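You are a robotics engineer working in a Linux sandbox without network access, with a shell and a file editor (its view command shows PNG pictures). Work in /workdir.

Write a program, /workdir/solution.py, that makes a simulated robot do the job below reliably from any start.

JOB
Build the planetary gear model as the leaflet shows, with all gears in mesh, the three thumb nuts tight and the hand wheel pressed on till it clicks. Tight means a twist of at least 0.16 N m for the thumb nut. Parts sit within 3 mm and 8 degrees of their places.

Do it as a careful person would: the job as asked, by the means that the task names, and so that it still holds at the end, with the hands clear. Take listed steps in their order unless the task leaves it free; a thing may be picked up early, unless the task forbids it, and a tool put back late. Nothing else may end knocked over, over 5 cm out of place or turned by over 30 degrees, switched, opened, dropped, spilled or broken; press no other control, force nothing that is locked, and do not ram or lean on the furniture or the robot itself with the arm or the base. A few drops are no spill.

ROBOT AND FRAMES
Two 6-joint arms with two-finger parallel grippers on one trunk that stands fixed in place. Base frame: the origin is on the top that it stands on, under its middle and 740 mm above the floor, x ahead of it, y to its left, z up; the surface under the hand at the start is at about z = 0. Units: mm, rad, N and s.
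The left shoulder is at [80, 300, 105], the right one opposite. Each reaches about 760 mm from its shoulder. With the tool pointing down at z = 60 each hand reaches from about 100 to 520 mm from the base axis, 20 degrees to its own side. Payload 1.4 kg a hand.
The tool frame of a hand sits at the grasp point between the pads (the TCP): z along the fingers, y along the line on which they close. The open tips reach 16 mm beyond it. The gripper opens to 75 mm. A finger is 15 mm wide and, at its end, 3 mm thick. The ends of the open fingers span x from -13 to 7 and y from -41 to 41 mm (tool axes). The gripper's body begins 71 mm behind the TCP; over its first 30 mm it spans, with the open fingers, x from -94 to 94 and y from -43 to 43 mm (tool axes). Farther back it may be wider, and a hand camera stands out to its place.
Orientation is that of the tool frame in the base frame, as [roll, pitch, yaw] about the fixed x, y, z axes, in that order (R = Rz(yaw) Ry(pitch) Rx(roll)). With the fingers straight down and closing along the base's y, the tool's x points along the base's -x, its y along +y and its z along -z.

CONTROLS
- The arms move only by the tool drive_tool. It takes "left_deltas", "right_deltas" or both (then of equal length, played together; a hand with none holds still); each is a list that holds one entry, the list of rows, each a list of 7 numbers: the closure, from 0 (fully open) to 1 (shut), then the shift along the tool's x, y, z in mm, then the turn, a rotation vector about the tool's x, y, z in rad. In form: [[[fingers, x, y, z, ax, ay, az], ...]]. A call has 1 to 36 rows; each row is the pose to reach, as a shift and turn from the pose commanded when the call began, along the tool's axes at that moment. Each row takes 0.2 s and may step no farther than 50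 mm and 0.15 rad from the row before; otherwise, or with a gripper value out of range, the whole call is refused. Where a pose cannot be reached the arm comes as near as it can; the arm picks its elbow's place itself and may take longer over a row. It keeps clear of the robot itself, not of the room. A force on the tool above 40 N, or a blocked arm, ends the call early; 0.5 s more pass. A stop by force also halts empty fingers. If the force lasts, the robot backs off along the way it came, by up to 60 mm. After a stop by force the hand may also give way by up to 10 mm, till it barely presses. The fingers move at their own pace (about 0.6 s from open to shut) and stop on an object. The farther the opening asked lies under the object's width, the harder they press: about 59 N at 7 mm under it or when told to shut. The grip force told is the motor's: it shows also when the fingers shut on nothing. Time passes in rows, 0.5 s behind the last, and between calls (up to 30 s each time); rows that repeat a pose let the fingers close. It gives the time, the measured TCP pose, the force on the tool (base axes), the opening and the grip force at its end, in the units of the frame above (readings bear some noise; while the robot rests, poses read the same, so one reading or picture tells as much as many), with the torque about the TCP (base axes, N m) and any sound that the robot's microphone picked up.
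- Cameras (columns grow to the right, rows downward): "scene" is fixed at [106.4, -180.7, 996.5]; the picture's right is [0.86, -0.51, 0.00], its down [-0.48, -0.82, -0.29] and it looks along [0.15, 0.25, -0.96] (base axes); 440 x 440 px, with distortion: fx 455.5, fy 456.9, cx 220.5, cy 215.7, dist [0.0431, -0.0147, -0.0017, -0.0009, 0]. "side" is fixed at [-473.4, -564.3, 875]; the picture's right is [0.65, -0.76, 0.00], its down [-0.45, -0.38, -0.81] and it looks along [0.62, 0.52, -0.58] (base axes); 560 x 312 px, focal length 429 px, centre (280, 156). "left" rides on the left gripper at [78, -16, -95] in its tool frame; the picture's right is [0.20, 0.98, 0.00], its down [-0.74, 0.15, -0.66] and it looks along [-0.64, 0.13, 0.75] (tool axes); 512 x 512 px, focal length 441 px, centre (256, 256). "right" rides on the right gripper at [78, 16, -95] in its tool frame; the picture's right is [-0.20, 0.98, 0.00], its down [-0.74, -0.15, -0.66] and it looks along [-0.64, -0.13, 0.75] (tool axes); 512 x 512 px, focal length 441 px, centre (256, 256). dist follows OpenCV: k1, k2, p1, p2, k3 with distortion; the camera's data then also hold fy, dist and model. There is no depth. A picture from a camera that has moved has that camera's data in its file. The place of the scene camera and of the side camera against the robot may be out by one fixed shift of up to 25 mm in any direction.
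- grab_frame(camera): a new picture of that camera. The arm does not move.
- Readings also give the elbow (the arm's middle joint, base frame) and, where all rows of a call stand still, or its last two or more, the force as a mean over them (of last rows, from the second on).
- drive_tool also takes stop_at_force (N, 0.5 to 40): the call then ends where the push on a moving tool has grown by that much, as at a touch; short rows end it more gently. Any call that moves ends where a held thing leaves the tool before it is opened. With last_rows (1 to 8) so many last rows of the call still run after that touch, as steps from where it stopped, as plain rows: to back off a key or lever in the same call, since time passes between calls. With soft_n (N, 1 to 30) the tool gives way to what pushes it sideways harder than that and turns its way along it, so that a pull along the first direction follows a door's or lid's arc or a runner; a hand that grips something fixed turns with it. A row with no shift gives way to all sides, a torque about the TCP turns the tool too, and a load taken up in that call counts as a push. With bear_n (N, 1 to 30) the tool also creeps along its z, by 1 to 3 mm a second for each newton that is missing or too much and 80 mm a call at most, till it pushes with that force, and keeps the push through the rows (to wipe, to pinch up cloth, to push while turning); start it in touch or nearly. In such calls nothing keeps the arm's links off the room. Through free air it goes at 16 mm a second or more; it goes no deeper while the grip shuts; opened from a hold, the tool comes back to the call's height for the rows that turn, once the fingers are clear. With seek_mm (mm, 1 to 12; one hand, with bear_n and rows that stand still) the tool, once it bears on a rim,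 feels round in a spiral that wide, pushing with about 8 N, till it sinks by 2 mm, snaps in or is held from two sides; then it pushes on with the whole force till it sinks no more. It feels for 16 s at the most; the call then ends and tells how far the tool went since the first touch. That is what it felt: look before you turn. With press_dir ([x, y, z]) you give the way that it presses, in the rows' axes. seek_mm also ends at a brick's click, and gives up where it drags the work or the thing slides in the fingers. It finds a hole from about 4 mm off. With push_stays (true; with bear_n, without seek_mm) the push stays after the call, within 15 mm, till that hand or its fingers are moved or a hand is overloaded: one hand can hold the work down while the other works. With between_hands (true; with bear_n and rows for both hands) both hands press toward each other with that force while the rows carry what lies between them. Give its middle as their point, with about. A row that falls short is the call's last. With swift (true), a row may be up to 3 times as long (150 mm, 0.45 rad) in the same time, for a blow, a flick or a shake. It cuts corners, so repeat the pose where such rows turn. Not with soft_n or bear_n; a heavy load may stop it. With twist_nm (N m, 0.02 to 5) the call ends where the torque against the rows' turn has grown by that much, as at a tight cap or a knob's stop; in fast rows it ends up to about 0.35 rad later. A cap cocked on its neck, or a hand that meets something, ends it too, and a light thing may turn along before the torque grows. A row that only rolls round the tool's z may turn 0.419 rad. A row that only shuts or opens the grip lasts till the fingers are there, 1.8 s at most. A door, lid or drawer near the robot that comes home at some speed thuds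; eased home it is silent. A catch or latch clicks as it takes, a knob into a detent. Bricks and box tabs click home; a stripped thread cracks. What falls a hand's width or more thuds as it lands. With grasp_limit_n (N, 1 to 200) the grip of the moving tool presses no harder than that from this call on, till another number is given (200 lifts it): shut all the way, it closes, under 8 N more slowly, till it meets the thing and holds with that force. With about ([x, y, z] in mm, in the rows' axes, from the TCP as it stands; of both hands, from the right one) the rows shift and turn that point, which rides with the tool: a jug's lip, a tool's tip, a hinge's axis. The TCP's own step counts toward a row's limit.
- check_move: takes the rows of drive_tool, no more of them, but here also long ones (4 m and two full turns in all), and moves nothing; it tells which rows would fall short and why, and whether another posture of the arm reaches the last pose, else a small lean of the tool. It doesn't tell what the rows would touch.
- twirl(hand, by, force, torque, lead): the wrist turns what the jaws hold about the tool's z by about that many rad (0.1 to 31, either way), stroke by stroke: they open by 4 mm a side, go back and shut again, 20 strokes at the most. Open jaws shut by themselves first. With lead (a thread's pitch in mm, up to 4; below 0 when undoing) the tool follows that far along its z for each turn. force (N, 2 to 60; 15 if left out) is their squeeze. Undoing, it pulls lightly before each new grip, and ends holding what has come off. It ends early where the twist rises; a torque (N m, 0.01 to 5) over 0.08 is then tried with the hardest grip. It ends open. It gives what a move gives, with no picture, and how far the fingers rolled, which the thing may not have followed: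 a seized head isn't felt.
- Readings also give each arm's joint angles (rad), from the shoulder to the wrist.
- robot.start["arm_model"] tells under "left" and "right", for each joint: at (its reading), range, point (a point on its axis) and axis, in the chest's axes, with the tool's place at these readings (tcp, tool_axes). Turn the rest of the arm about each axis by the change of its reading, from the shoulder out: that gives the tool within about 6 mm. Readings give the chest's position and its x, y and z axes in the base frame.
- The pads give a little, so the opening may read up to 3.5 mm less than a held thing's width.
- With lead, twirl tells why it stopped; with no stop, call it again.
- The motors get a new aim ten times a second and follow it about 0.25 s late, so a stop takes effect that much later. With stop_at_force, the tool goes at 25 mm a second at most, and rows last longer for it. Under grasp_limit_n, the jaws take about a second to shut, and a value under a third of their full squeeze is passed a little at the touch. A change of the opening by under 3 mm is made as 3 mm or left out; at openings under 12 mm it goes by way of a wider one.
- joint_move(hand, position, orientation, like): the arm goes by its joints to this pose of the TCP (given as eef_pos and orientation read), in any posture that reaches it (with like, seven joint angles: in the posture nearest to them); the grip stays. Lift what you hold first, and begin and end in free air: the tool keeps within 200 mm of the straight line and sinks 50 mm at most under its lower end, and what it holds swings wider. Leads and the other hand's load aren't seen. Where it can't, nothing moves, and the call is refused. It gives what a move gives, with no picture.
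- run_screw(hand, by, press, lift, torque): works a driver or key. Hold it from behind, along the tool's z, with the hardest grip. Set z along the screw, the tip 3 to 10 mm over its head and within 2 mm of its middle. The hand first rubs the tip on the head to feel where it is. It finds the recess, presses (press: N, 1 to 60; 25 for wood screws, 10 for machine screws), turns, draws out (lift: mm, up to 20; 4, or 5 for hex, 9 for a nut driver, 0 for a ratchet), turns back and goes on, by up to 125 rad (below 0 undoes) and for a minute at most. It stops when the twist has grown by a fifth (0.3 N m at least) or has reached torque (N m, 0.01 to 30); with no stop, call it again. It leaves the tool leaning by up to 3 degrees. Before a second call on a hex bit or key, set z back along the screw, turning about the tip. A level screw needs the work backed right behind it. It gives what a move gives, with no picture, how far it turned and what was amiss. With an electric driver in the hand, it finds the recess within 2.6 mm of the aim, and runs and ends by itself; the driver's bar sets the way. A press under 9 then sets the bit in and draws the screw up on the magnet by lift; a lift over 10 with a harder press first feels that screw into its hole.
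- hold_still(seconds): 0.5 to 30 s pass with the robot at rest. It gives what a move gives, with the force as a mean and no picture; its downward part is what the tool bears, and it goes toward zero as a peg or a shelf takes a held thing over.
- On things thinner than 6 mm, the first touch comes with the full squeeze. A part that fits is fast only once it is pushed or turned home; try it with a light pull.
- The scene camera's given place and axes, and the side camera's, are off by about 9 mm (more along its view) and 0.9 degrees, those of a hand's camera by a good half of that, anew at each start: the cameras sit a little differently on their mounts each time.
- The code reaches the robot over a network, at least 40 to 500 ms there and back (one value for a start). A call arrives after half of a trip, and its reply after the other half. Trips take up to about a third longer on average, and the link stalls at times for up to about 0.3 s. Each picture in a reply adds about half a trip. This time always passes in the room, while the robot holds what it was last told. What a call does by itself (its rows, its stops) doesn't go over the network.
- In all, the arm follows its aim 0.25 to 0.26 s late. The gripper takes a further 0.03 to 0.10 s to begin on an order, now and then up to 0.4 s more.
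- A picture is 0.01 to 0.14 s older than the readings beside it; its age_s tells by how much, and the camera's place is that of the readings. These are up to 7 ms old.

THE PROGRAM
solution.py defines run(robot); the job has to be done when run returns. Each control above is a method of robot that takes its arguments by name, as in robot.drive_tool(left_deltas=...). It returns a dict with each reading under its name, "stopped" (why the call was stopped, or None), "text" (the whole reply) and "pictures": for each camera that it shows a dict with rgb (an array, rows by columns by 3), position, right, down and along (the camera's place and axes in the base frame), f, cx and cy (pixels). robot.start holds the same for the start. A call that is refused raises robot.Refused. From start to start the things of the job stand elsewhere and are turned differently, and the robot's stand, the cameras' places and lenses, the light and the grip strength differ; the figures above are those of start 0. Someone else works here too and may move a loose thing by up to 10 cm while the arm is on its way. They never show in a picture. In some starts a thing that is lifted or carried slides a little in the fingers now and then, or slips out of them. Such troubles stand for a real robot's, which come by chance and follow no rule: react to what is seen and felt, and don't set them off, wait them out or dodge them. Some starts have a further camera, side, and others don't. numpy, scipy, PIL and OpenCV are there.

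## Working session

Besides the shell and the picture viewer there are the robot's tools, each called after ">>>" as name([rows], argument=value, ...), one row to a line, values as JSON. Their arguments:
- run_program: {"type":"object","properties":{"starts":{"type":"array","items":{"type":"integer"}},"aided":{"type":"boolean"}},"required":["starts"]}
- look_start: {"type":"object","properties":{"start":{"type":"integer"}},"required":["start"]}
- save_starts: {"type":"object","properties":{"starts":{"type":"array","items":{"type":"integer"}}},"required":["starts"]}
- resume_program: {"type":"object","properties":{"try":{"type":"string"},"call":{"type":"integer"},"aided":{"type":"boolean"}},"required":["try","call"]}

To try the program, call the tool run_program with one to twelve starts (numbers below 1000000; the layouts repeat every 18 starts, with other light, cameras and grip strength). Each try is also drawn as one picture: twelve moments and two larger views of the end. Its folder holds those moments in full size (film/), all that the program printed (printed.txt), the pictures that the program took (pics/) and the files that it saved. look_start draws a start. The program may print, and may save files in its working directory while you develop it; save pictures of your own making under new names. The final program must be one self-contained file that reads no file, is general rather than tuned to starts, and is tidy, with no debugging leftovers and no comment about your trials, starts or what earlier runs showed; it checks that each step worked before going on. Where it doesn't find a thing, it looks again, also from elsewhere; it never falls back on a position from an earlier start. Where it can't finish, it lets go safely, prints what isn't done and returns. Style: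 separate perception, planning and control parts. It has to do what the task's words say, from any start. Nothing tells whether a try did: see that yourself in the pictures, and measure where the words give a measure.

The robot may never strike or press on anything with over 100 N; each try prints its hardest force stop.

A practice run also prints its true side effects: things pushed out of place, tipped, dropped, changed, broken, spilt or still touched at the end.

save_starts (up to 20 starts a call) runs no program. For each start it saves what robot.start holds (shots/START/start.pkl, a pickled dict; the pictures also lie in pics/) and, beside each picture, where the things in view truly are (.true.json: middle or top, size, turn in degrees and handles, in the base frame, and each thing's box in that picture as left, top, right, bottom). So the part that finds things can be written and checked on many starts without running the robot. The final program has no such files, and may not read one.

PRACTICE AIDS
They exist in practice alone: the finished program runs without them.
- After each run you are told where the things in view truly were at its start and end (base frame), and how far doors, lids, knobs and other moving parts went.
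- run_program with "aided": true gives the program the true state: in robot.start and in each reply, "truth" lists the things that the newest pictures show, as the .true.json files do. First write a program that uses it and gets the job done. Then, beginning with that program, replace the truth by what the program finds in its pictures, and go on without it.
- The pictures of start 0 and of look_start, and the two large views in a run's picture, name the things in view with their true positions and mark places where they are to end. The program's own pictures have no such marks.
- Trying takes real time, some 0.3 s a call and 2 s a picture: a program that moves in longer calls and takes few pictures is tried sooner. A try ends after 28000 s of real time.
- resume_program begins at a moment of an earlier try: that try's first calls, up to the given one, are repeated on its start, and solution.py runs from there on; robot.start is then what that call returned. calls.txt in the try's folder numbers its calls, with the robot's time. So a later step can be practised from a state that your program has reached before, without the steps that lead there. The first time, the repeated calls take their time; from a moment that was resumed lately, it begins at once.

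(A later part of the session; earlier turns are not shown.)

```bash
cd /workdir && ls && wc -l src/*.py && cat src/60_hand.py
```

```text
__pycache__
base0.py
build.py
c1.py
chk.pkl
chk2.pkl
conv.py
core.py
crop.py
d1.py
d2.py
d3.py
det.pkl
dev.py
devlib.py
dv.py
err0.py
exp.py
fing.pkl
fing0.py
fing1.py
fit1.py
geo0.py
geo1.py
hooks.py
kin0.py
m1.py
m2.py
mont.py
mot.pkl
o.txt
obs.pkl
old
ov.py
ovc.py
p1.pkl
pics
resume.txt
runs
shots
solution.py
src
start0
sv.py
t1.py
t2.py
t3.py
t4.py
t5.py
t6.py
t7.py
t8.py
t9.py
tri.py
truth.py
view
vis0.py
   12 src/00_head.py
  156 src/10_geometry.py
  257 src/20_shapes.py
  356 src/30_vision.py
  221 src/40_map.py
  228 src/45_scene.py
  221 src/50_plan.py
  196 src/60_hand.py
   71 src/70_survey.py
  148 src/80_job.py
 1866 total

# ======================================================================
# Control: moving one hand
# ======================================================================

class Trouble(Exception):
    """A step went wrong; the text says how."""


class Hand:
    def __init__(self, robot, side):
        self.robot, self.side, self.room = robot, side, Room()
        start = robot.start
        self.linkage = Linkage(start["arm_model"][side], np.array(start["chest position"]))
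        self.inward = -1 if side == "left" else 1
        self.u, self.slack, self.jitter = None, np.zeros(6), np.zeros(6)
        self.load = None
        self.note(start)
        self.closure = float(np.clip(1 - self.opening / WIDEST, 0, 1))
        self.arm = ArmModel(self.linkage, side, measure_mount([Picture(start["pictures"][side])], side, self.opening))

    def note(self, reply, passed=()):
        """Takes in the readings of a reply; `passed` are the joint angles on the way there."""
        key = self.side + "_"
        self.reading = pose(Rotation.from_euler("xyz", reply[key + "orientation"]).as_matrix(), reply[key + "eef_pos"])
        self.opening, self.force = reply[key + "grip_width"], np.array(reply[key + "contact_force"])
        self.torque = np.array(reply[key + "wrist_torque"])
        self.reply, self.stopped = reply, reply.get("stopped")
        self.fell_short = any("out of reach" in name for name in reply)
        for u in [*passed, self.linkage.angles(self.reading)]:
            if u is not None:
                if self.u is not None:
                    self.slack = np.clip(self.slack + (u - self.u) / ArmModel.PLAY, -1, 1)
                self.u = u
        return reply

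    @property
    def tool(self):
        return self.arm.tool(self.u, self.slack) @ from_twist(self.jitter)

    def drive(self, rows, **options):
        """Plays rows of twists from the commanded pose."""
        rows = [[self.closure, *map(float, row)] for row in rows]
        return self.robot.drive_tool(**{self.side + "_deltas": [rows]}, **options)

    def follow(self, path, **options):
        """Goes through poses, given as they would be read."""
        while path:
            rows = [to_twist(inverse(self.reading) @ T) for T in path[:36]]
            count = max(1, next((k for k, row in enumerate(rows) if norm(row[3:]) > 1.6), len(rows)))
            reply = self.drive(rows[:count], **options)
            self.note(reply, [] if reply.get("stopped") else [self.linkage.angles(T) for T in path[:count - 1]])
            if self.stopped or self.fell_short:
                return False
            path = path[count:]
        return True

    def aim(self, T):
        """The joint readings that put the tool at T."""
        T = T @ inverse(from_twist(self.jitter))
        u = self.arm.readings(T, self.slack)
        if u is not None:
            u = self.arm.readings(T, np.clip(self.slack + (u - self.u) / ArmModel.PLAY, -1, 1))
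        if self.linkage.margin(u) < -0.01:
            raise Trouble(f"the {self.side} hand cannot reach a pose")
        return u

    def admits(self, T):
        """Whether the hand keeps clear of the robot's own body at a pose that it can reach."""
        if norm(T[:2, 3] - self.linkage.foot[:2]) > 200 and norm(T[:2, 3]) > 230:
            return True
        row = to_twist(inverse(self.reading) @ self.linkage.chain(self.arm.readings(T))[0])
        text = self.robot.check_move(**{self.side + "_deltas": [[[0.0, *map(float, row)]]]})["text"]
        return "robot's body" not in text or "no clear posture" not in text

    def straight(self, start, goal, step):
        move = to_twist(inverse(start) @ goal)
        n = int(max(norm(move[:3]) / step, norm(move[3:]) / 0.12)) + 1
        return [start @ from_twist(move * k / n) for k in range(1, n + 1)]

    def move(self, *goals, step=30.0, **options):
        """Goes in straight lines through true poses."""
        path = [self.reading]
        for T in goals:
            path += self.straight(path[-1], self.linkage.chain(self.aim(T))[0], step)
        if not self.follow(path[1:], **options) and self.stopped:
            raise Trouble(f"the {self.side} hand was stopped: {self.stopped}")

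    def settle(self, goal, within=0.6, tries=3):
        """Comes down onto a true pose. The joints stick, so each try ends with the same descent."""
        if norm(self.tool[:3, 3] - goal[:3, 3]) > 3:
            self.move(goal, step=6)
        for _ in range(tries):
            miss = self.tool[:3, 3] - goal[:3, 3]
            if norm(miss[:2]) < within and abs(miss[2]) < 2 * within:
                break
            self.move(*(shift(*0.3 * miss + z * UP) @ goal for z in (7, 7, 3.5, 0)))

    def way_down(self):
        """The direction, in the axes of the rows, in which the tool truly goes straight down."""
        way = (inverse(self.reading) @ self.linkage.chain(self.aim(shift(z=-20) @ self.tool))[0])[:3, 3]
        return [float(x) for x in way / norm(way)]

    def press(self, force, seconds, wiggle=0.0):
        """Pushes straight down, and goes round in circles of up to `wiggle` mm meanwhile."""
        down, count = np.array(self.way_down()), min(36, round(5 * seconds))
        rows = np.zeros((count, 6))
        for k in range(count - 1):
            radius = wiggle * min(0.55 + 0.5 * k / count, (count - 1 - k) / 4)
            rows[k, :3] = radius * np.cross(down, ray(k * PI / 4))
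        self.note(self.drive(rows, bear_n=force, press_dir=list(map(float, down))))

    def swing(self, start, goal):
        """A way between two joint readings along which the tool's height changes evenly."""
        ends = [self.linkage.chain(u)[0] for u in (start, goal)]
        for n in itertools.count(1):
            path = [self.linkage.chain(start + (goal - start) * s)[0] for s in np.linspace(0, 1, n + 1)]
            for T, z in zip(path, np.linspace(ends[0][2, 3], ends[1][2, 3], n + 1)):
                T[2, 3] = z
            steps = np.array([to_twist(inverse(a) @ b) for a, b in zip(path, path[1:])])
            if norm(steps[:, :3], axis=1).max() < 45 and norm(steps[:, 3:], axis=1).max() < 0.125:
                return path[1:]

    def underside(self):
        """The lowest points of the fingers and of their load."""
        points = np.array([(x, y, TIP) for x in (-7, 7) for y in (-41, 41)])
        if self.load:
            points = np.r_[points, apply(self.load.pose, arc(self.load.shape.radius, 0, self.load.shape.radius / 2)[:, :3])]
        return points

    def lowest(self, T):
        return apply(T, self.underside())[:, 2].min()

    def aloft(self, T):
        """A pose above T that is clear of everything, drawn in or leaned out as far as the arm needs."""
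        T = shift(y=-self.room.overlap(T[:3, 3], max(75, norm(self.underside(), axis=1).max() + 5))) @ T
        out = bearing_of(T[:3, 3] - self.linkage.foot)
        changes = itertools.product(range(-90, 150, 10), np.arange(0, 0.8, 0.1))
        for back, lean in sorted(changes, key=lambda c: abs(c[0]) + 200 * c[1]):
            above = pose(rz(out) @ ry(-lean) @ rz(-out) @ T[:3, :3], T[:3, 3] - back * ray(out))
            above[2, 3] += max(0.0, CLEAR - self.lowest(above))
            roomy = norm(above[:2, 3] - self.linkage.foot[:2]) > 140
            if roomy and self.linkage.margin(self.arm.readings(above)) > 0.015 and self.admits(above):
                return above
        raise Trouble(f"the {self.side} hand cannot rise from a pose")

    def travel(self, goal):
        """Rises, swings over, and comes down to a true pose."""
        for _ in range(3):
            here, path = self.tool, [self.reading]
            self.jitter = np.zeros(6)
            if self.lowest(here) < CLEAR - 5:
                path += self.straight(path[-1], self.linkage.chain(self.aim(self.aloft(here)))[0], 35)
            low = self.lowest(goal) < CLEAR
            path += self.swing(self.linkage.angles(path[-1]), self.aim(self.aloft(goal) if low else goal))
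            if low:
                path += self.straight(path[-1], self.linkage.chain(self.aim(goal))[0], 20)
            if self.follow(path[1:]) or not self.stopped and norm(self.tool[:3, 3] - goal[:3, 3]) < 8:
                return
            if self.stopped:
                break
        raise Trouble(f"the {self.side} hand was stopped on its way: {self.stopped}")

    def grip(self, opening):
        self.closure = float(np.clip(1 - opening / WIDEST, 0, 1))
        self.note(self.drive([np.zeros(6)]))

    def frame(self):
        return self.robot.grab_frame(camera=self.side)["pictures"][self.side]

    def view(self):
        picture = Picture(self.frame(), self.arm.balance)
        picture.mask_gripper(self.arm.mount, self.opening)
        u = self.linkage.angles(picture.reported @ inverse(nominal_mount(self.side)))
        self.u = self.u if u is None else u
        return View(self.arm, self.u, self.slack, picture)

    def post(self, reach, angle, height=140.0):
        """A pose high above the table, at this distance from the arm's foot and this angle toward the other arm."""
        heading = self.inward * np.radians(angle)
        return pose(tool_axes(heading), (*(self.linkage.foot + reach * ray(heading))[:2], height))

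    def lookout(self, point, turn=0.0, lean=0.0, roll=0.0, distance=90.0):
        """A pose, high above the table, from which the camera sees a point."""
        heading = bearing_of(point - self.linkage.foot)
        R = tool_axes(heading + turn, lean, roll)
        for back in sorted(range(-60, 250, 10), key=abs):
            T = pose(R, point - R @ (-45, 0, distance) - back * ray(heading + turn / 2))
            T[2, 3] = max(T[2, 3], 125)
            if self.linkage.margin(self.arm.readings(T)) > 0.06 and norm(T[:2, 3] - self.linkage.foot[:2]) > 100:
                return T
        return None

    def park(self):
        if norm(self.tool[:3, 3] - self.post(170, -5)[:3, 3]) > 40:
            self.travel(self.post(170, -5))
```

```bash
cd /workdir && cat src/80_job.py && cat exp.py hooks.py dev.py solution.py
```

```text
# ======================================================================
# Control: the job
# ======================================================================

class Job:
    def __init__(self, robot):
        self.hands = [Hand(robot, side) for side in ("left", "right")]
        self.scene = Scene(hand.arm for hand in self.hands)
        for hand in self.hands:
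            hand.room = self.scene.room
        self.scout = Scout(self.scene, self.hands)
        self.steps = leaflet()
        self.scout.needed = [step.shape for step in self.steps]
        self.planner = None

    def choose(self, step, avoid):
        """The part to take for a step, and the plan for it."""
        things = sorted((t for t in self.scene.parts if t.shape is step.shape), key=trust, reverse=True)
        seat = self.scene.base.pose @ meshed(step.shape, shift(*step.at), self.scene.model.mounted)
        plans = [(self.planner.plan(step, seat, thing, avoid), thing) for thing in things[:self.scout.needed.count(step.shape)]]
        plans = [(plan, thing) for plan, thing in plans if plan]
        if not plans:
            raise Trouble(f"no {step.shape.name} is within reach")
        return min(plans, key=lambda item: item[0].cost)

    def take(self, plan, thing):
        hand, shape = plan.hand, thing.shape
        self.scout.call(hand)
        hand.closure = 0.0
        hand.travel(shift(z=45) @ thing.pose @ plan.grasp)
        thing = self.scene.renew(thing, (3, 3, 3, 0.05, 0.05, 0.1))
        above = shape.height - GRIPS[shape][1] + 7
        for k in range(2):
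            view = self.scout.look(hand)
            if thing not in view.fits:
                raise Trouble(f"the {shape.name} is not where it was seen")
            if k:
                hand.grip(opening_for(shape, 10))
            hand.settle(thing.pose @ shift(z=above - 3 * k) @ plan.grasp, tries=2 * k, within=1.0)
        hand.move(thing.pose @ plan.grasp, step=4)
        if (inverse(thing.pose) @ hand.tool)[2, 3] > plan.grasp[2, 3] + 0.8:
            hand.move(thing.pose @ plan.grasp)
        miss = to_twist(inverse(hand.tool) @ thing.pose @ plan.grasp)
        expected = from_twist(miss * (1, 0, 1, 0, 1, 0)) @ inverse(plan.grasp)
        hand.grip(GRIPS[shape][0] - 10)
        hand.load = Load(shape, expected, expected, hand.opening)
        self.scene.map.remove(thing)
        hand.move(shift(z=10) @ hand.tool, shift(z=40) @ hand.tool, step=8)

    def release(self, hand, rise):
        hand.grip(hand.opening + 8)
        hand.load = None
        hand.move(shift(z=rise) @ hand.tool, step=12)

    def set_down(self, plan):
        hand, shape = plan.hand, plan.hand.load.shape
        hand.travel(shift(z=20) @ plan.goal @ inverse(hand.load.pose))
        self.scene.fit_held(self.scout.look(hand), hand.load)
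        for z in (6, -1.5):
            hand.move(shift(z=z) @ plan.goal @ inverse(hand.load.pose), step=5)
        T = hand.tool @ hand.load.pose
        thing = self.scene.map.add(shape, pose(rz(yaw_of(T)), T[:3, 3] * (1, 1, 0)), (2, 2, 1, 0.01, 0.01, 0.03))
        thing.scores[None] = 1.5
        self.release(hand, 35)

    def sight(self, hand, seat):
        """Measures the base, the part in the hand and the gears it must mesh with. Gives the seat, turned to suit these."""
        view = self.scout.look(hand, [])
        self.scene.fit_held(view, hand.load)
        if hand.load.shape in (PLANET, RING):
            self.scene.fit_gears(view, [(hand.load.shape, view.tool @ hand.load.pose)])
        return meshed(hand.load.shape, seat, self.scene.model.mounted)

    def over(self, hand, seat, height):
        """The tool's pose that holds its part over a seat, this high above the slate."""
        return self.scene.base.pose @ shift(z=height - seat[2, 3]) @ seat @ inverse(hand.load.pose)

    def height(self, hand):
        return (inverse(self.scene.base.pose) @ hand.tool @ hand.load.pose)[2, 3]

    def align(self, hand, step, seat):
        """Brings the part in the hand just over its pin, until a picture shows it there."""
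        for k in range(5):
            within = step.within * (1 + k / 8)
            hand.settle(self.over(hand, seat, step.entry + 3), 0.8 * within)
            seat = self.sight(hand, seat)
            miss = to_twist(inverse(self.scene.base.pose @ seat) @ hand.tool @ hand.load.pose)
            if norm(miss[:2]) < within and abs(miss[5]) * step.shape.radius * bool(step.shape.period) < 1.5 * within:
                break
        return seat

    def push_home(self, hand, step):
        """Pushes the part in the hand down for as long as it goes. Tells whether it has reached its seat."""
        stuck = False
        for _ in range(5):
            before = self.height(hand)
            if stuck:
                hand.press(4, 6, wiggle=4.2)
            hand.press(step.force, 1.5 + (self.height(hand) - step.at[2]) / 14)
            if step.force > 10:
                hand.press(3, 1.6)
            if self.height(hand) < step.at[2] + 1.5:
                return True
            if step.shape is RING or stuck and self.height(hand) > before - 3:
                break
            stuck = step.force < 10 or self.height(hand) > before - 7
        return False

    def mount(self, step, plan):
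        hand, scene = plan.hand, self.scene
        seat = inverse(scene.base.pose) @ plan.goal
        hand.travel(self.over(hand, seat, 65))
        scene.renew(scene.base, (1, 1, 5, 0.05, 0.05, 0.01))
        seat = self.sight(hand, seat)
        hand.move(self.over(hand, seat, 59), self.over(hand, seat, step.entry + 9), step=8)
        for _ in range(6):
            seat = self.align(hand, step, seat)
            if self.push_home(hand, step):
                break
            hand.move(*(self.over(hand, seat, step.entry + z) for z in (16, 16, 12, 9)), step=8)
        else:
            raise Trouble(f"the {step.name} does not go on")
        self.release(hand, 58 - step.at[2] - GRIPS[step.shape][1] + 8)
        scene.model.mounted.append((step.shape, seat))
        view = self.scout.look(hand, [])
        scene.fit_mounted(view, step.shape, seat, turn=0.1)
        scene.fit_gears(view)

    def perform(self, step):
        while True:
            self.scene.map.fold()
            plan, thing = self.choose(step, [])
            self.take(plan, thing)
            if not plan.relay:
                break
            self.set_down(plan)
        self.mount(step, plan)
        self.scout.needed.remove(step.shape)

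    def run(self):
        if not self.planner:
            self.scout.survey()
            self.planner = Planner(self.scene, self.hands)
        while self.steps:
            self.perform(self.steps[0])
            self.steps.pop(0)
from dev import *
import hooks
def run(job):
    hooks.QUIET=True
    h=job.hands[0]; g=h.tool.copy(); R=h.robot
    def rd(r): return pose(Rotation.from_euler('xyz',r['left_orientation']).as_matrix(),r['left_eef_pos'])
    for k in range(3):
        h.move(*(shift(z=z)@g for z in (7,7,3.5,0)))
        a=h.reading.copy(); r=R.grab_frame(camera='left'); p=Picture(r['pictures']['left']).reported@inverse(nominal_mount('left'))
        print(list(r) if k==0 else '', r['pictures']['left'].get('age_s'))
        log('pic',(p-a)[:3,3],tw(inverse(a)@p),'reading with pic',(rd(r)-a)[:3,3] if 'left_eef_pos' in r else None, (h.linkage.angles(p)-h.u)*1e3, (h.linkage.chain(h.u)[0]-a)[:3,3])
        r=R.hold_still(seconds=1); log('hold',(rd(r)-a)[:3,3])
        p=Picture(h.frame()).reported@inverse(nominal_mount('left')); log('pic',(p-a)[:3,3]); h.note(r)
import dev
from dev import *
QUIET=False
def vlog(*a):
    if not QUIET: log(*a)
def a_look(v,scout,hand,parts=None):
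    it=[(t.shape,f.pose,(0,255,0)) for t,f in v.fits.items()]
    if not hand.load: overlay(v,it,'look')
    if JOB.planner: vlog('look',hand.side,'jit',tw(from_twist(v.jitter)),' '.join('%s:%.2f'%(t.shape.name[:4],f.score) for t,f in v.fits.items()))
wrapm(Scout,'look',after=a_look)
def a_held(f,scene,v,load):
    overlay(v,[(t.shape,g.pose,(0,255,0)) for t,g in v.fits.items()]+[(load.shape,f.pose,(255,0,255))],'held')
    vlog(' held %.2f seen %.2f'%(f.score,f.seen),tw(inverse(load.expected)@load.pose),'part in base',tw(inverse(scene.base.pose)@v.tool@load.pose))
wrapm(Scene,'fit_held',after=a_held)
def a_mounted(r,scene,v,shape,seat,*a,**k):
    vlog(' mounted',shape.name,'%.2f seen %.2f'%(r[1].score,r[1].seen),tw(inverse(seat)@r[0]),'yaw %.1f'%np.degrees(wrap(yaw_of(r[0]),shape.period or 7)))
    overlay(v,[(t.shape,g.pose,(0,255,0)) for t,g in v.fits.items()]+[(shape,r[1].pose,(255,0,255))],'on_'+shape.name[:3])
wrapm(Scene,'fit_mounted',after=a_mounted)
def b_perform(job,step):
    job.scene.map.fold(); dump(job,'state_%d.gz'%dev.R.n); log('=====',step.name,'t=%.0f'%dev.R.t)
wrapm(Job,'perform',before=b_perform)
wrapm(Scout,'survey',after=lambda r,s:log('base',tw(s.scene.base.pose),*[where(t) for t in sorted(s.scene.parts,key=lambda t:t.shape.name)]))
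def b_take(job,plan,thing): log('take',plan.hand.side,where(thing),'cost %.1f'%plan.cost,'relay' if plan.relay else '','tilt %.2f'%tilt_of(thing.pose@plan.grasp@pose(POINTING_DOWN)))
wrapm(Job,'take',before=b_take)
def a_move(r,h,*g,**k): vlog('  move',(h.tool[:3,3]-g[-1][:3,3]).round(1),'F',h.force,*(['part',(inverse(JOB.scene.base.pose)@h.tool@h.load.pose)[:3,3].round(1)] if h.load else []))
wrapm(Hand,'move',after=a_move)
wrapm(Hand,'press',after=lambda r,h,f,t,*a,**k:vlog('  press %d %.1fs'%(f,t),k,state(h),*([tw(inverse(JOB.scene.base.pose)@h.tool@h.load.pose)] if h.load else [])))
wrapm(Hand,'grip',after=lambda r,h,o:log('  grip %.1f'%o,state(h),h.reply[h.side+'_gripper_force']))
def run(robot):
    global JOB
    JOB=begin(robot)
    import exp
    import contextlib
    try:
        with open('log.txt','w') as f, contextlib.redirect_stdout(f): exp.run(JOB)
    except Exception: traceback.print_exc(file=sys.stdout)
"""dev wrapper: logging, overlays, checkpoints"""
import sys,os,pickle,time,glob,gzip,traceback
sys.path.insert(0,'/workdir')
import core
from core import *
np.set_printoptions(precision=2,suppress=True,linewidth=220)
SH={s.name:s for s in LOOKS}
class Rec:
    def __init__(s,robot,n=0): s.robot,s.n,s.start,s.Refused,s.t=robot,n,robot.start,robot.Refused,0; s.truth=None; s.verbose=False
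    def __getattr__(s,name):
        f=getattr(s.robot,name)
        def g(**k):
            s.n+=1; r=f(**k); s.t=r.get('time',s.t); s.truth=r.get('truth') or s.truth
            if r.get('stopped') or any('out of reach' in x for x in r): log('!!',name,r.get('stopped'),[x for x in r if 'out of reach' in x])
            snd=[l for l in r['text'].split('\n') if 'sound' in l.lower() or 'heard' in l.lower()]
            if snd: log('SOUND',snd)
            return r
        return g
R=None
def log(*a): print('[%d]'%(R.n if R else 0),*a,flush=True)
class P(pickle.Pickler):
    def persistent_id(s,o):
        if isinstance(o,Rec): return 'robot'
        if isinstance(o,Shape) and o.name in SH: return o.name
class U(pickle.Unpickler):
    def persistent_load(s,i): return R if i=='robot' else SH[i]
def dump(o,f):
    with gzip.open(f,'wb',1) as g: P(g).dump(o)
def undump(f):
    with gzip.open(f,'rb') as g: return U(g).load()
def overlay(view,items,tag):
    pic=view.picture; s=2
    im=cv2.resize((255*(pic.rgb[:,:,::-1]/255.)**.7).astype(np.uint8),None,fx=s,fy=s,interpolation=cv2.INTER_CUBIC)
    for k,(shape,T,col) in enumerate(items):
        E=pic.visible(shape,T,[(a,b) for j,(a,b,_) in enumerate(items) if j!=k])[0]
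        for p in pic.project(apply(T,E[:,:3])): cv2.circle(im,tuple((((p+.5)*s-.5)*16).astype(int)),12,col,-1,cv2.LINE_AA,4)
    os.makedirs('ov',exist_ok=True); cv2.imwrite('ov/%04d_%s.jpg'%(R.n,tag),im[::-1,::-1])
def wrapm(cls,name,before=None,after=None):
    f=getattr(cls,name)
    def g(*a,**k):
        if before: before(*a,**k)
        r=f(*a,**k)
        if after: after(r,*a,**k)
        return r
    setattr(cls,name,g)
def tw(T): x=to_twist(T); return '(%.2f %.2f %.2f | %.1f %.1f %.1f)'%(*x[:3],*np.degrees(x[3:]))
def where(t): return '%s(%.0f,%.0f,%.1f t%.0f|%.2f/%d)'%(t.shape.name[:7],*t.position,np.degrees(tilt_of(t.pose)),trust(t),len(t.scores))
def state(h): return 'F%s T%s w%.1f'%(h.force,h.torque,h.opening)
def begin(robot):
    global R
    R=Rec(robot); job=None
    if 'arm_model' not in robot.start or robot.start['time']>0:
        f=open('/workdir/resume.txt').read().strip(); R.n=int(f.split('_')[-1].split('.')[0]); job=undump(f)
        log('resumed',f)
    return job or Job(R)
import sys; sys.path.insert(0,'/workdir')
import hooks
def run(robot): hooks.run(robot)
```

```bash
cd /workdir && cat src/00_head.py src/10_geometry.py src/45_scene.py
```

```text
"""Builds the planetary gear model with two arms and their hand cameras.

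Lengths are in mm, angles in rad, forces in N. A pose is a 4 x 4 matrix.
The frame of a part lies in the middle of its underside, z up.
"""
import itertools
from dataclasses import dataclass, field

import cv2
import numpy as np
from scipy.spatial.transform import Rotation


# ======================================================================
# Geometry
# ======================================================================

PI = np.pi
UP = np.array([0.0, 0.0, 1.0])
POINTING_DOWN = np.diag([-1.0, 1.0, -1.0])
norm = np.linalg.norm


def rotation(vector):
    return cv2.Rodrigues(np.array(vector, float))[0]


def rotation_vector(R):
    return Rotation.from_matrix(R).as_rotvec()


def rx(a):
    return rotation((a, 0, 0))


def ry(a):
    return rotation((0, a, 0))


def rz(a):
    return rotation((0, 0, a))


def pose(R=None, p=(0, 0, 0)):
    T = np.eye(4)
    if R is not None:
        T[:3, :3] = R
    T[:3, 3] = p
    return T


def shift(x=0.0, y=0.0, z=0.0):
    return pose(p=(x, y, z))


def inverse(T):
    return pose(T[:3, :3].T, -T[:3, :3].T @ T[:3, 3])


def apply(T, points):
    return np.asarray(points, float) @ T[:3, :3].T + T[:3, 3]


def from_twist(x):
    return pose(rotation(x[3:]), x[:3])


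def to_twist(T):
    return np.r_[T[:3, 3], rotation_vector(T[:3, :3])]


def skew(v):
    return np.array([[0, -v[2], v[1]], [v[2], 0, -v[0]], [-v[1], v[0], 0]])


def adjoint(T):
    """Turns a small twist in the frame T into one in T's parent frame."""
    A = np.zeros((6, 6))
    A[:3, :3] = A[3:, 3:] = T[:3, :3]
    A[:3, 3:] = skew(T[:3, 3]) @ T[:3, :3]
    return A


def wrap(angle, period=2 * PI):
    return (angle + period / 2) % period - period / 2


def bearing_of(v):
    return np.arctan2(v[1], v[0])


def yaw_of(T):
    return bearing_of(T[:3, 0])


def tilt_of(T):
    return np.arccos(np.clip(T[2, 2], -1, 1))


def ray(angle):
    return np.array([np.cos(angle), np.sin(angle), 0.0])


def tool_axes(heading, lean=0.0, roll=0.0):
    """Fingers down; the camera looks toward `heading`, and the tips lean that way by `lean`."""
    return rz(heading) @ ry(-lean) @ rx(roll) @ POINTING_DOWN


def information(*sigmas):
    return np.diag(1 / np.square(sigmas))


class Linkage:
    """Closed-form kinematics of an arm: turns about z, y, y, y, x and z."""

    def __init__(self, model, chest):
        joints = [0, 1, 3, 4, 5, 6]
        point = np.array(model["point"])[joints] + chest
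        axis = np.array(model["axis"])[joints]
        tool = pose(Rotation.from_matrix(np.array(model["tool_axes"]).T).as_matrix(), np.array(model["tcp"]) + chest)
        wrist = point[5] + axis[5] * ((point[4] - point[5]) @ axis[5])
        self.foot = np.r_[point[0, :2], point[1, 2]]
        self.collar = norm(point[1] - self.foot)
        self.lengths = norm([point[2] - point[1], point[3] - point[2], wrist - point[3]], axis=1)
        self.hand = tool[:3, :3].T @ (tool[:3, 3] - wrist)
        sense = np.sign(np.sum(self.chain(self.angles(tool))[1] * axis, 1))
        travel = (np.array(model["range"])[joints] - np.array(model["at"])[joints, None]) * sense[:, None]
        self.low, self.high = (self.angles(tool)[:, None] + np.sort(travel)).T

    def chain(self, u, stretch=0.0):
        """The tool's pose, the joints' axes and a point on each of them."""
        upper, fore, neck = self.lengths + stretch
        out, side = ray(u[0]), ray(u[0] + PI / 2)
        pitch = np.cumsum(u[1:4])
        along = np.outer(np.cos(pitch), out) - np.outer(np.sin(pitch), UP)
        shoulder = self.foot + self.collar * out
        elbow = shoulder + upper * along[0]
        knuckle = elbow + fore * along[1]
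        R = rz(u[0]) @ ry(pitch[2])
        wrist = knuckle - neck * R[:, 2]
        R = R @ rx(u[4]) @ rz(u[5])
        axes = np.array([UP, side, side, side, along[2], R[:, 2]])
        R = R @ POINTING_DOWN
        return pose(R, wrist + R @ self.hand), axes, np.array([self.foot, shoulder, elbow, knuckle, wrist, wrist])

    def angles(self, T, stretch=0.0):
        """Joint angles for a pose of the tool, or None if it is too far away."""
        upper, fore, neck = self.lengths + stretch
        wrist = T[:3, 3] - T[:3, :3] @ self.hand - self.foot
        turn = bearing_of(wrist)
        M = rz(-turn) @ T[:3, :3] @ POINTING_DOWN
        pitch = np.arctan2(M[0, 2], M[2, 2])
        x = np.hypot(wrist[0], wrist[1]) - self.collar + neck * np.sin(pitch)
        z = wrist[2] + neck * np.cos(pitch)
        cosine = (x * x + z * z - upper ** 2 - fore ** 2) / (2 * upper * fore)
        if abs(cosine) > 1:
            return None
        bend = np.arccos(cosine)
        lift = -np.arctan2(z, x) - np.arctan2(fore * np.sin(bend), upper + fore * cosine)
        return np.array([turn, lift, bend, pitch - lift - bend,
                         -np.arcsin(np.clip(M[1, 2], -1, 1)), np.arctan2(M[1, 0], M[1, 1])])

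    def margin(self, u):
        """How far the joints are from their ends and from a stretched elbow."""
        if u is None:
            return -1.0
        return min((u - self.low).min(), (self.high - u).min(), (u[2] - 0.35) / 2)


def trust(thing):
    """The evidence that a part is where the map has it."""
    return sum(max(score - 0.5, -0.12) for score in thing.scores.values())


class Floor:
    """What the table top looks like from above: bare, covered by a wooden board, or neither."""
    ORIGIN, GRAIN, SIZE = np.array([-60.0, -700.0]), 3.0, (240, 480)

    def __init__(self):
        self.votes = np.zeros((3, *self.SIZE), np.float32)
        self.points = np.dstack([*np.indices(self.SIZE) * self.GRAIN + self.ORIGIN[:, None, None], np.full(self.SIZE, 4.0)])

    def add(self, view):
        points = apply(inverse(view.camera), self.points)
        uv = view.picture.project(points)
        weight = view.picture.shows(uv) * (points[..., 2] > 20) * ramp(norm(points, axis=2), 450, 200) ** 2
        r, g, b = np.moveaxis(sample(view.picture.image, uv), 2, 0) + 1
        wood = (b / r < 0.7) & (g / r < 0.9) & (g / r > 0.55) & (r > 35)
        bare = (np.abs(b / r - 1) < 0.22) & (np.abs(g / r - 1) < 0.14) & (r > 45)
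        self.votes += weight * np.array([bare, wood, ~(wood | bare)])

    def at(self, grid, points):
        cells = np.clip(np.round((np.asarray(points)[..., :2] - self.ORIGIN) / self.GRAIN).astype(int), 0, np.array(self.SIZE) - 1)
        return grid[cells[..., 0], cells[..., 1]]

    def heights(self):
        wood = np.uint8(self.votes[1] > self.votes[0])
        wood = cv2.morphologyEx(cv2.morphologyEx(wood, cv2.MORPH_OPEN, np.ones((3, 3))), cv2.MORPH_CLOSE, np.ones((13, 13)))
        return 6.0 * cv2.morphologyEx(wood, cv2.MORPH_OPEN, np.ones((17, 17)))

    def room(self):
        """The distance from each cell to the nearest one that is not bare table."""
        bare = np.uint8(self.votes[0] > self.votes[1] + self.votes[2])
        return self.GRAIN * cv2.distanceTransform(cv2.morphologyEx(bare, cv2.MORPH_CLOSE, np.ones((2, 2))), cv2.DIST_L2, 3)


class Room:
    """The furniture round the work: the bench to its left, the leaflet behind it and the wall to its right."""

    def __init__(self):
        self.middle = self.bench = None
        self.doubt = 22.0       # how far the bench may be from where it is taken to be

    def place(self, base):
        self.middle, self.bench = base[:2], shift(base[0], base[1] + 410, Bench.top)

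    def find_bench(self, views):
        spread = np.diag([16, 12, 1, 0.003, 0.003, 0.03]) ** 2
        fits = [(fit_shape(v.picture, Bench(), inverse(v.camera) @ self.bench, spread), v) for v in views
                if norm(v.camera[:2, 3] - self.bench[:2, 3]) < 260]
        fits = [(fit, v) for fit, v in fits if fit.seen > 0.35 and fit.score > 0.25]
        if fits:
            fit, view = max(fits, key=lambda item: item[0].score)
            self.bench, self.doubt = view.camera @ fit.pose, 3.0

    def gap(self, points):
        """How far these points keep from the furniture."""
        if self.middle is None:
            return np.inf
        x, y, z = (apply(inverse(self.bench), points) + (self.doubt, self.doubt, 0)).T
        bench, upon_bench = np.max([-x, -y, z], 0), np.max([55 - x, 30 - y, z - 150], 0)
        x, y, z = (points - (*self.middle, 0)).T
        return np.min([bench, upon_bench, np.maximum(200 + 0.2 * z - x, np.abs(y - 50) - 240), y + 600])

    def overlap(self, point, radius):
        """How far a circle round a point has to move to the right to be clear of the bench."""
        if self.middle is None:
            return 0.0
        x, y, _ = apply(inverse(self.bench), point) + self.doubt
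        return max(0.0, y + np.sqrt(radius ** 2 - min(x, 0) ** 2)) if x > -radius else 0.0


class Scene:
    """Keeps track of the base and of the loose parts through the views of both hands."""

    def __init__(self, arms):
        self.map, self.floor, self.room = Map(arms), Floor(), Room()
        self.model, self.base = Base(), None
        self.greys = {}         # for each calibrated arm, the colours in which its camera saw the slate

    @property
    def parts(self):
        return [thing for thing in self.map.things if thing is not self.base]

    def bodies(self, but=None):
        """Everything known to stand about, as (shape, pose)."""
        return [(t.shape, t.pose) for t in self.map.things if t is not but and (t is self.base or trust(t) > 0)]

    def in_front(self, view, but=None, extra=()):
        """The bodies near a view's line of sight, in the camera's frame."""
        back = inverse(view.camera)
        bodies = [(shape, back @ T) for shape, T in [*self.bodies(but), *extra]]
        return [(shape, T) for shape, T in bodies if T[2, 3] > 0 and (np.abs(T[:2, 3]) < 0.6 * T[2, 3] + 1.5 * shape.radius).all()]

    def track(self, view, thing, extra=(), least=0.6):
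        """Fits a known thing where it should be in a view. None if it is not in sight."""
        T = inverse(view.camera) @ thing.pose
        if norm(T[:3, 3]) > (600 if thing is self.base else 430) or steepness(T) < 0.3:
            return None
        others = self.in_front(view, thing, extra)
        if view.picture.visible(thing.shape, T, others)[1] < least:
            return None
        slack = (0.5, 0.5, 0.5, 0, 0, 0) if thing is self.base else (1.5, 1.5, 1.5, 0.01, 0.01, 0.01)
        return fit_shape(view.picture, thing.shape, T, 4 * self.map.doubt(view, thing) + np.diag(slack) ** 2, others)

    def observe(self, view, extra=(), parts=None):
        """Refines the map with what a view shows of the base and of these parts (of all, if none are named)."""
        if view not in self.map.views:
            self.map.views.append(view)
        if view.arm not in self.greys and not self.calibrate(view):
            return
        for group in ([self.base], self.parts if parts is None else parts):
            for thing in (t for t in group if t not in view.fits):
                fit = self.track(view, thing, extra, 0.2 if thing is self.base else 0.35 if thing.shape.radius > 40 else 0.6)
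                if fit:
                    thing.scores[view.number] = fit.score
                    if fit.score > (0.35 if thing is self.base else 0.48):
                        view.fits[thing] = fit
            self.map.solve(1)
        if self.base in view.fits and not self.model.mounted:
            self.balance(view)

    def calibrate(self, view):
        """Ties an arm to the map by a first sight of the base."""
        fit = find_base(view.picture, view.camera, self.model, loose=True)
        if fit:
            self.base = self.base or self.map.add(self.model, view.camera @ fit.pose)
            view.fits[self.base], self.greys[view.arm] = fit, []
            self.map.solve(4)
            self.room.place(self.base.position)
        return fit is not None

    def balance(self, view):
        uv = view.picture.project(apply(view.fits[self.base].pose, arc(58, 0, 10)[:, :3]))
        uv = uv[view.picture.shows(uv)]
        if len(uv) > 15:
            grey = np.median(sample(view.picture.rgb, uv[None])[0], 0) + 1.0
            self.greys[view.arm].append(grey / grey.mean())
            view.arm.balance = 1 / np.median(self.greys[view.arm], 0)

    def explore(self, view, shapes):
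        """Adds the parts of these shapes that a view shows and the map lacks."""
        def wanted(shape, T):
            known = any(t.shape is shape and norm(t.position[:2] - T[:2, 3]) < 1.5 * shape.radius for t in self.parts)
            return not known and -10 < T[2, 3] < 32 and tilt_of(T) < 0.8 and -50 < T[0, 3] < 600

        for shape, fit in detect(view.picture, view.camera, shapes, wanted, self.in_front(view)):
            thing = self.map.add(shape, view.camera @ fit.pose, (10, 10, 10, 0.2, 0.2, 0.2))
            thing.scores[view.number], view.fits[thing] = fit.score, fit
        self.map.solve(2)

    def discard(self, thing):
        for view in self.map.views:
            view.fits.pop(thing, None)
        self.map.remove(thing)

    def weed(self):
        """Checks all parts against all open views, and drops those that these do not bear out."""
        for _ in range(2):
            for view in self.map.views:
                self.observe(view)
                view.picture.maps.clear()
            kept = []
            for thing in sorted(self.parts, key=trust, reverse=True):
                clash = any(max(t.shape.radius, thing.shape.radius) < 25 and norm(t.position - thing.position)
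                            < 0.8 * (t.shape.radius + thing.shape.radius) for t in kept)
                if trust(thing) > 0 and not clash:
                    kept.append(thing)
                else:
                    self.discard(thing)

    def settle(self):
        """Notes what the open views show of the table top, and closes them."""
        for view in self.map.views:
            if view.arm in self.greys:
                self.floor.add(view)
        self.map.fold()

    def renew(self, thing, spread, T=None):
        """Allows for a thing having been moved by about this much, or to T. Gives its new entry in the map."""
        new = self.map.add(thing.shape, thing.pose if T is None else T, spread)
        new.scores = dict(thing.scores)
        self.base = new if thing is self.base else self.base
        self.map.remove(thing)
        return new

    def fit_held(self, view, load):
        """Measures how a part lies in the fingers; it may have slid since it was taken."""
        back, others = inverse(view.arm.mount), self.in_front(view)
        others = [(shape, T) for shape, T in others if shape is self.model]
        to_part = adjoint(pose(load.expected[:3, :3].T))
        firm, slid = (to_part @ np.diag(s) ** 2 @ to_part.T for s in ((0.8, 0.5, 0.7, 0.008, 0.02, 0.05), (4, 1, 4, 0.03, 0.15, 0.15)))
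        fit = fit_shape(view.picture, load.shape, back @ load.expected, firm, others, shaded=True)
        other = fit_shape(view.picture, load.shape, back @ load.pose, slid, others, shaded=True)
        if other.score > fit.score + 0.05:
            fit, load.expected = other, view.arm.mount @ other.pose
        if fit.score > 0.28:
            load.pose = view.arm.mount @ fit.pose
        return fit

    def fit_mounted(self, view, shape, seat, extra=(), turn=0.02, lift=1.0):
        """Fits a part near a seat on the base. Gives its pose in the base's frame, and the fit."""
        rest = Base()
        rest.mounted = [(s, T) for s, T in self.model.mounted if s is not shape or norm(T[:3, 3] - seat[:3, 3]) > 1]
        base = inverse(view.camera) @ self.base.pose
        others = [(rest, base)] + [(s, inverse(view.camera) @ T) for s, T in extra]
        fit = fit_shape(view.picture, shape, base @ seat, np.diag([0.6, 0.6, lift, 0.02 * lift, 0.02 * lift, turn]) ** 2, others, shaded=True)
        return inverse(base) @ fit.pose, fit

    def fit_gears(self, view, extra=()):
        """Measures how the mounted gears are turned."""
        for k, (shape, T) in enumerate(self.model.mounted):
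            if shape in (SUN, PLANET):
                found, fit = self.fit_mounted(view, shape, T, extra, turn=0.15, lift=0.3)
                if fit.score > 0.4 and fit.seen > 0.2:
                    self.model.mounted[k] = shape, pose(rz(yaw_of(found)), T[:3, 3])


@dataclass
class Load:
    """A part in a hand: its pose in the tool's frame as measured, and as the grasp lets one expect."""
    shape: Shape
    pose: np.ndarray
    expected: np.ndarray
    width: float
```

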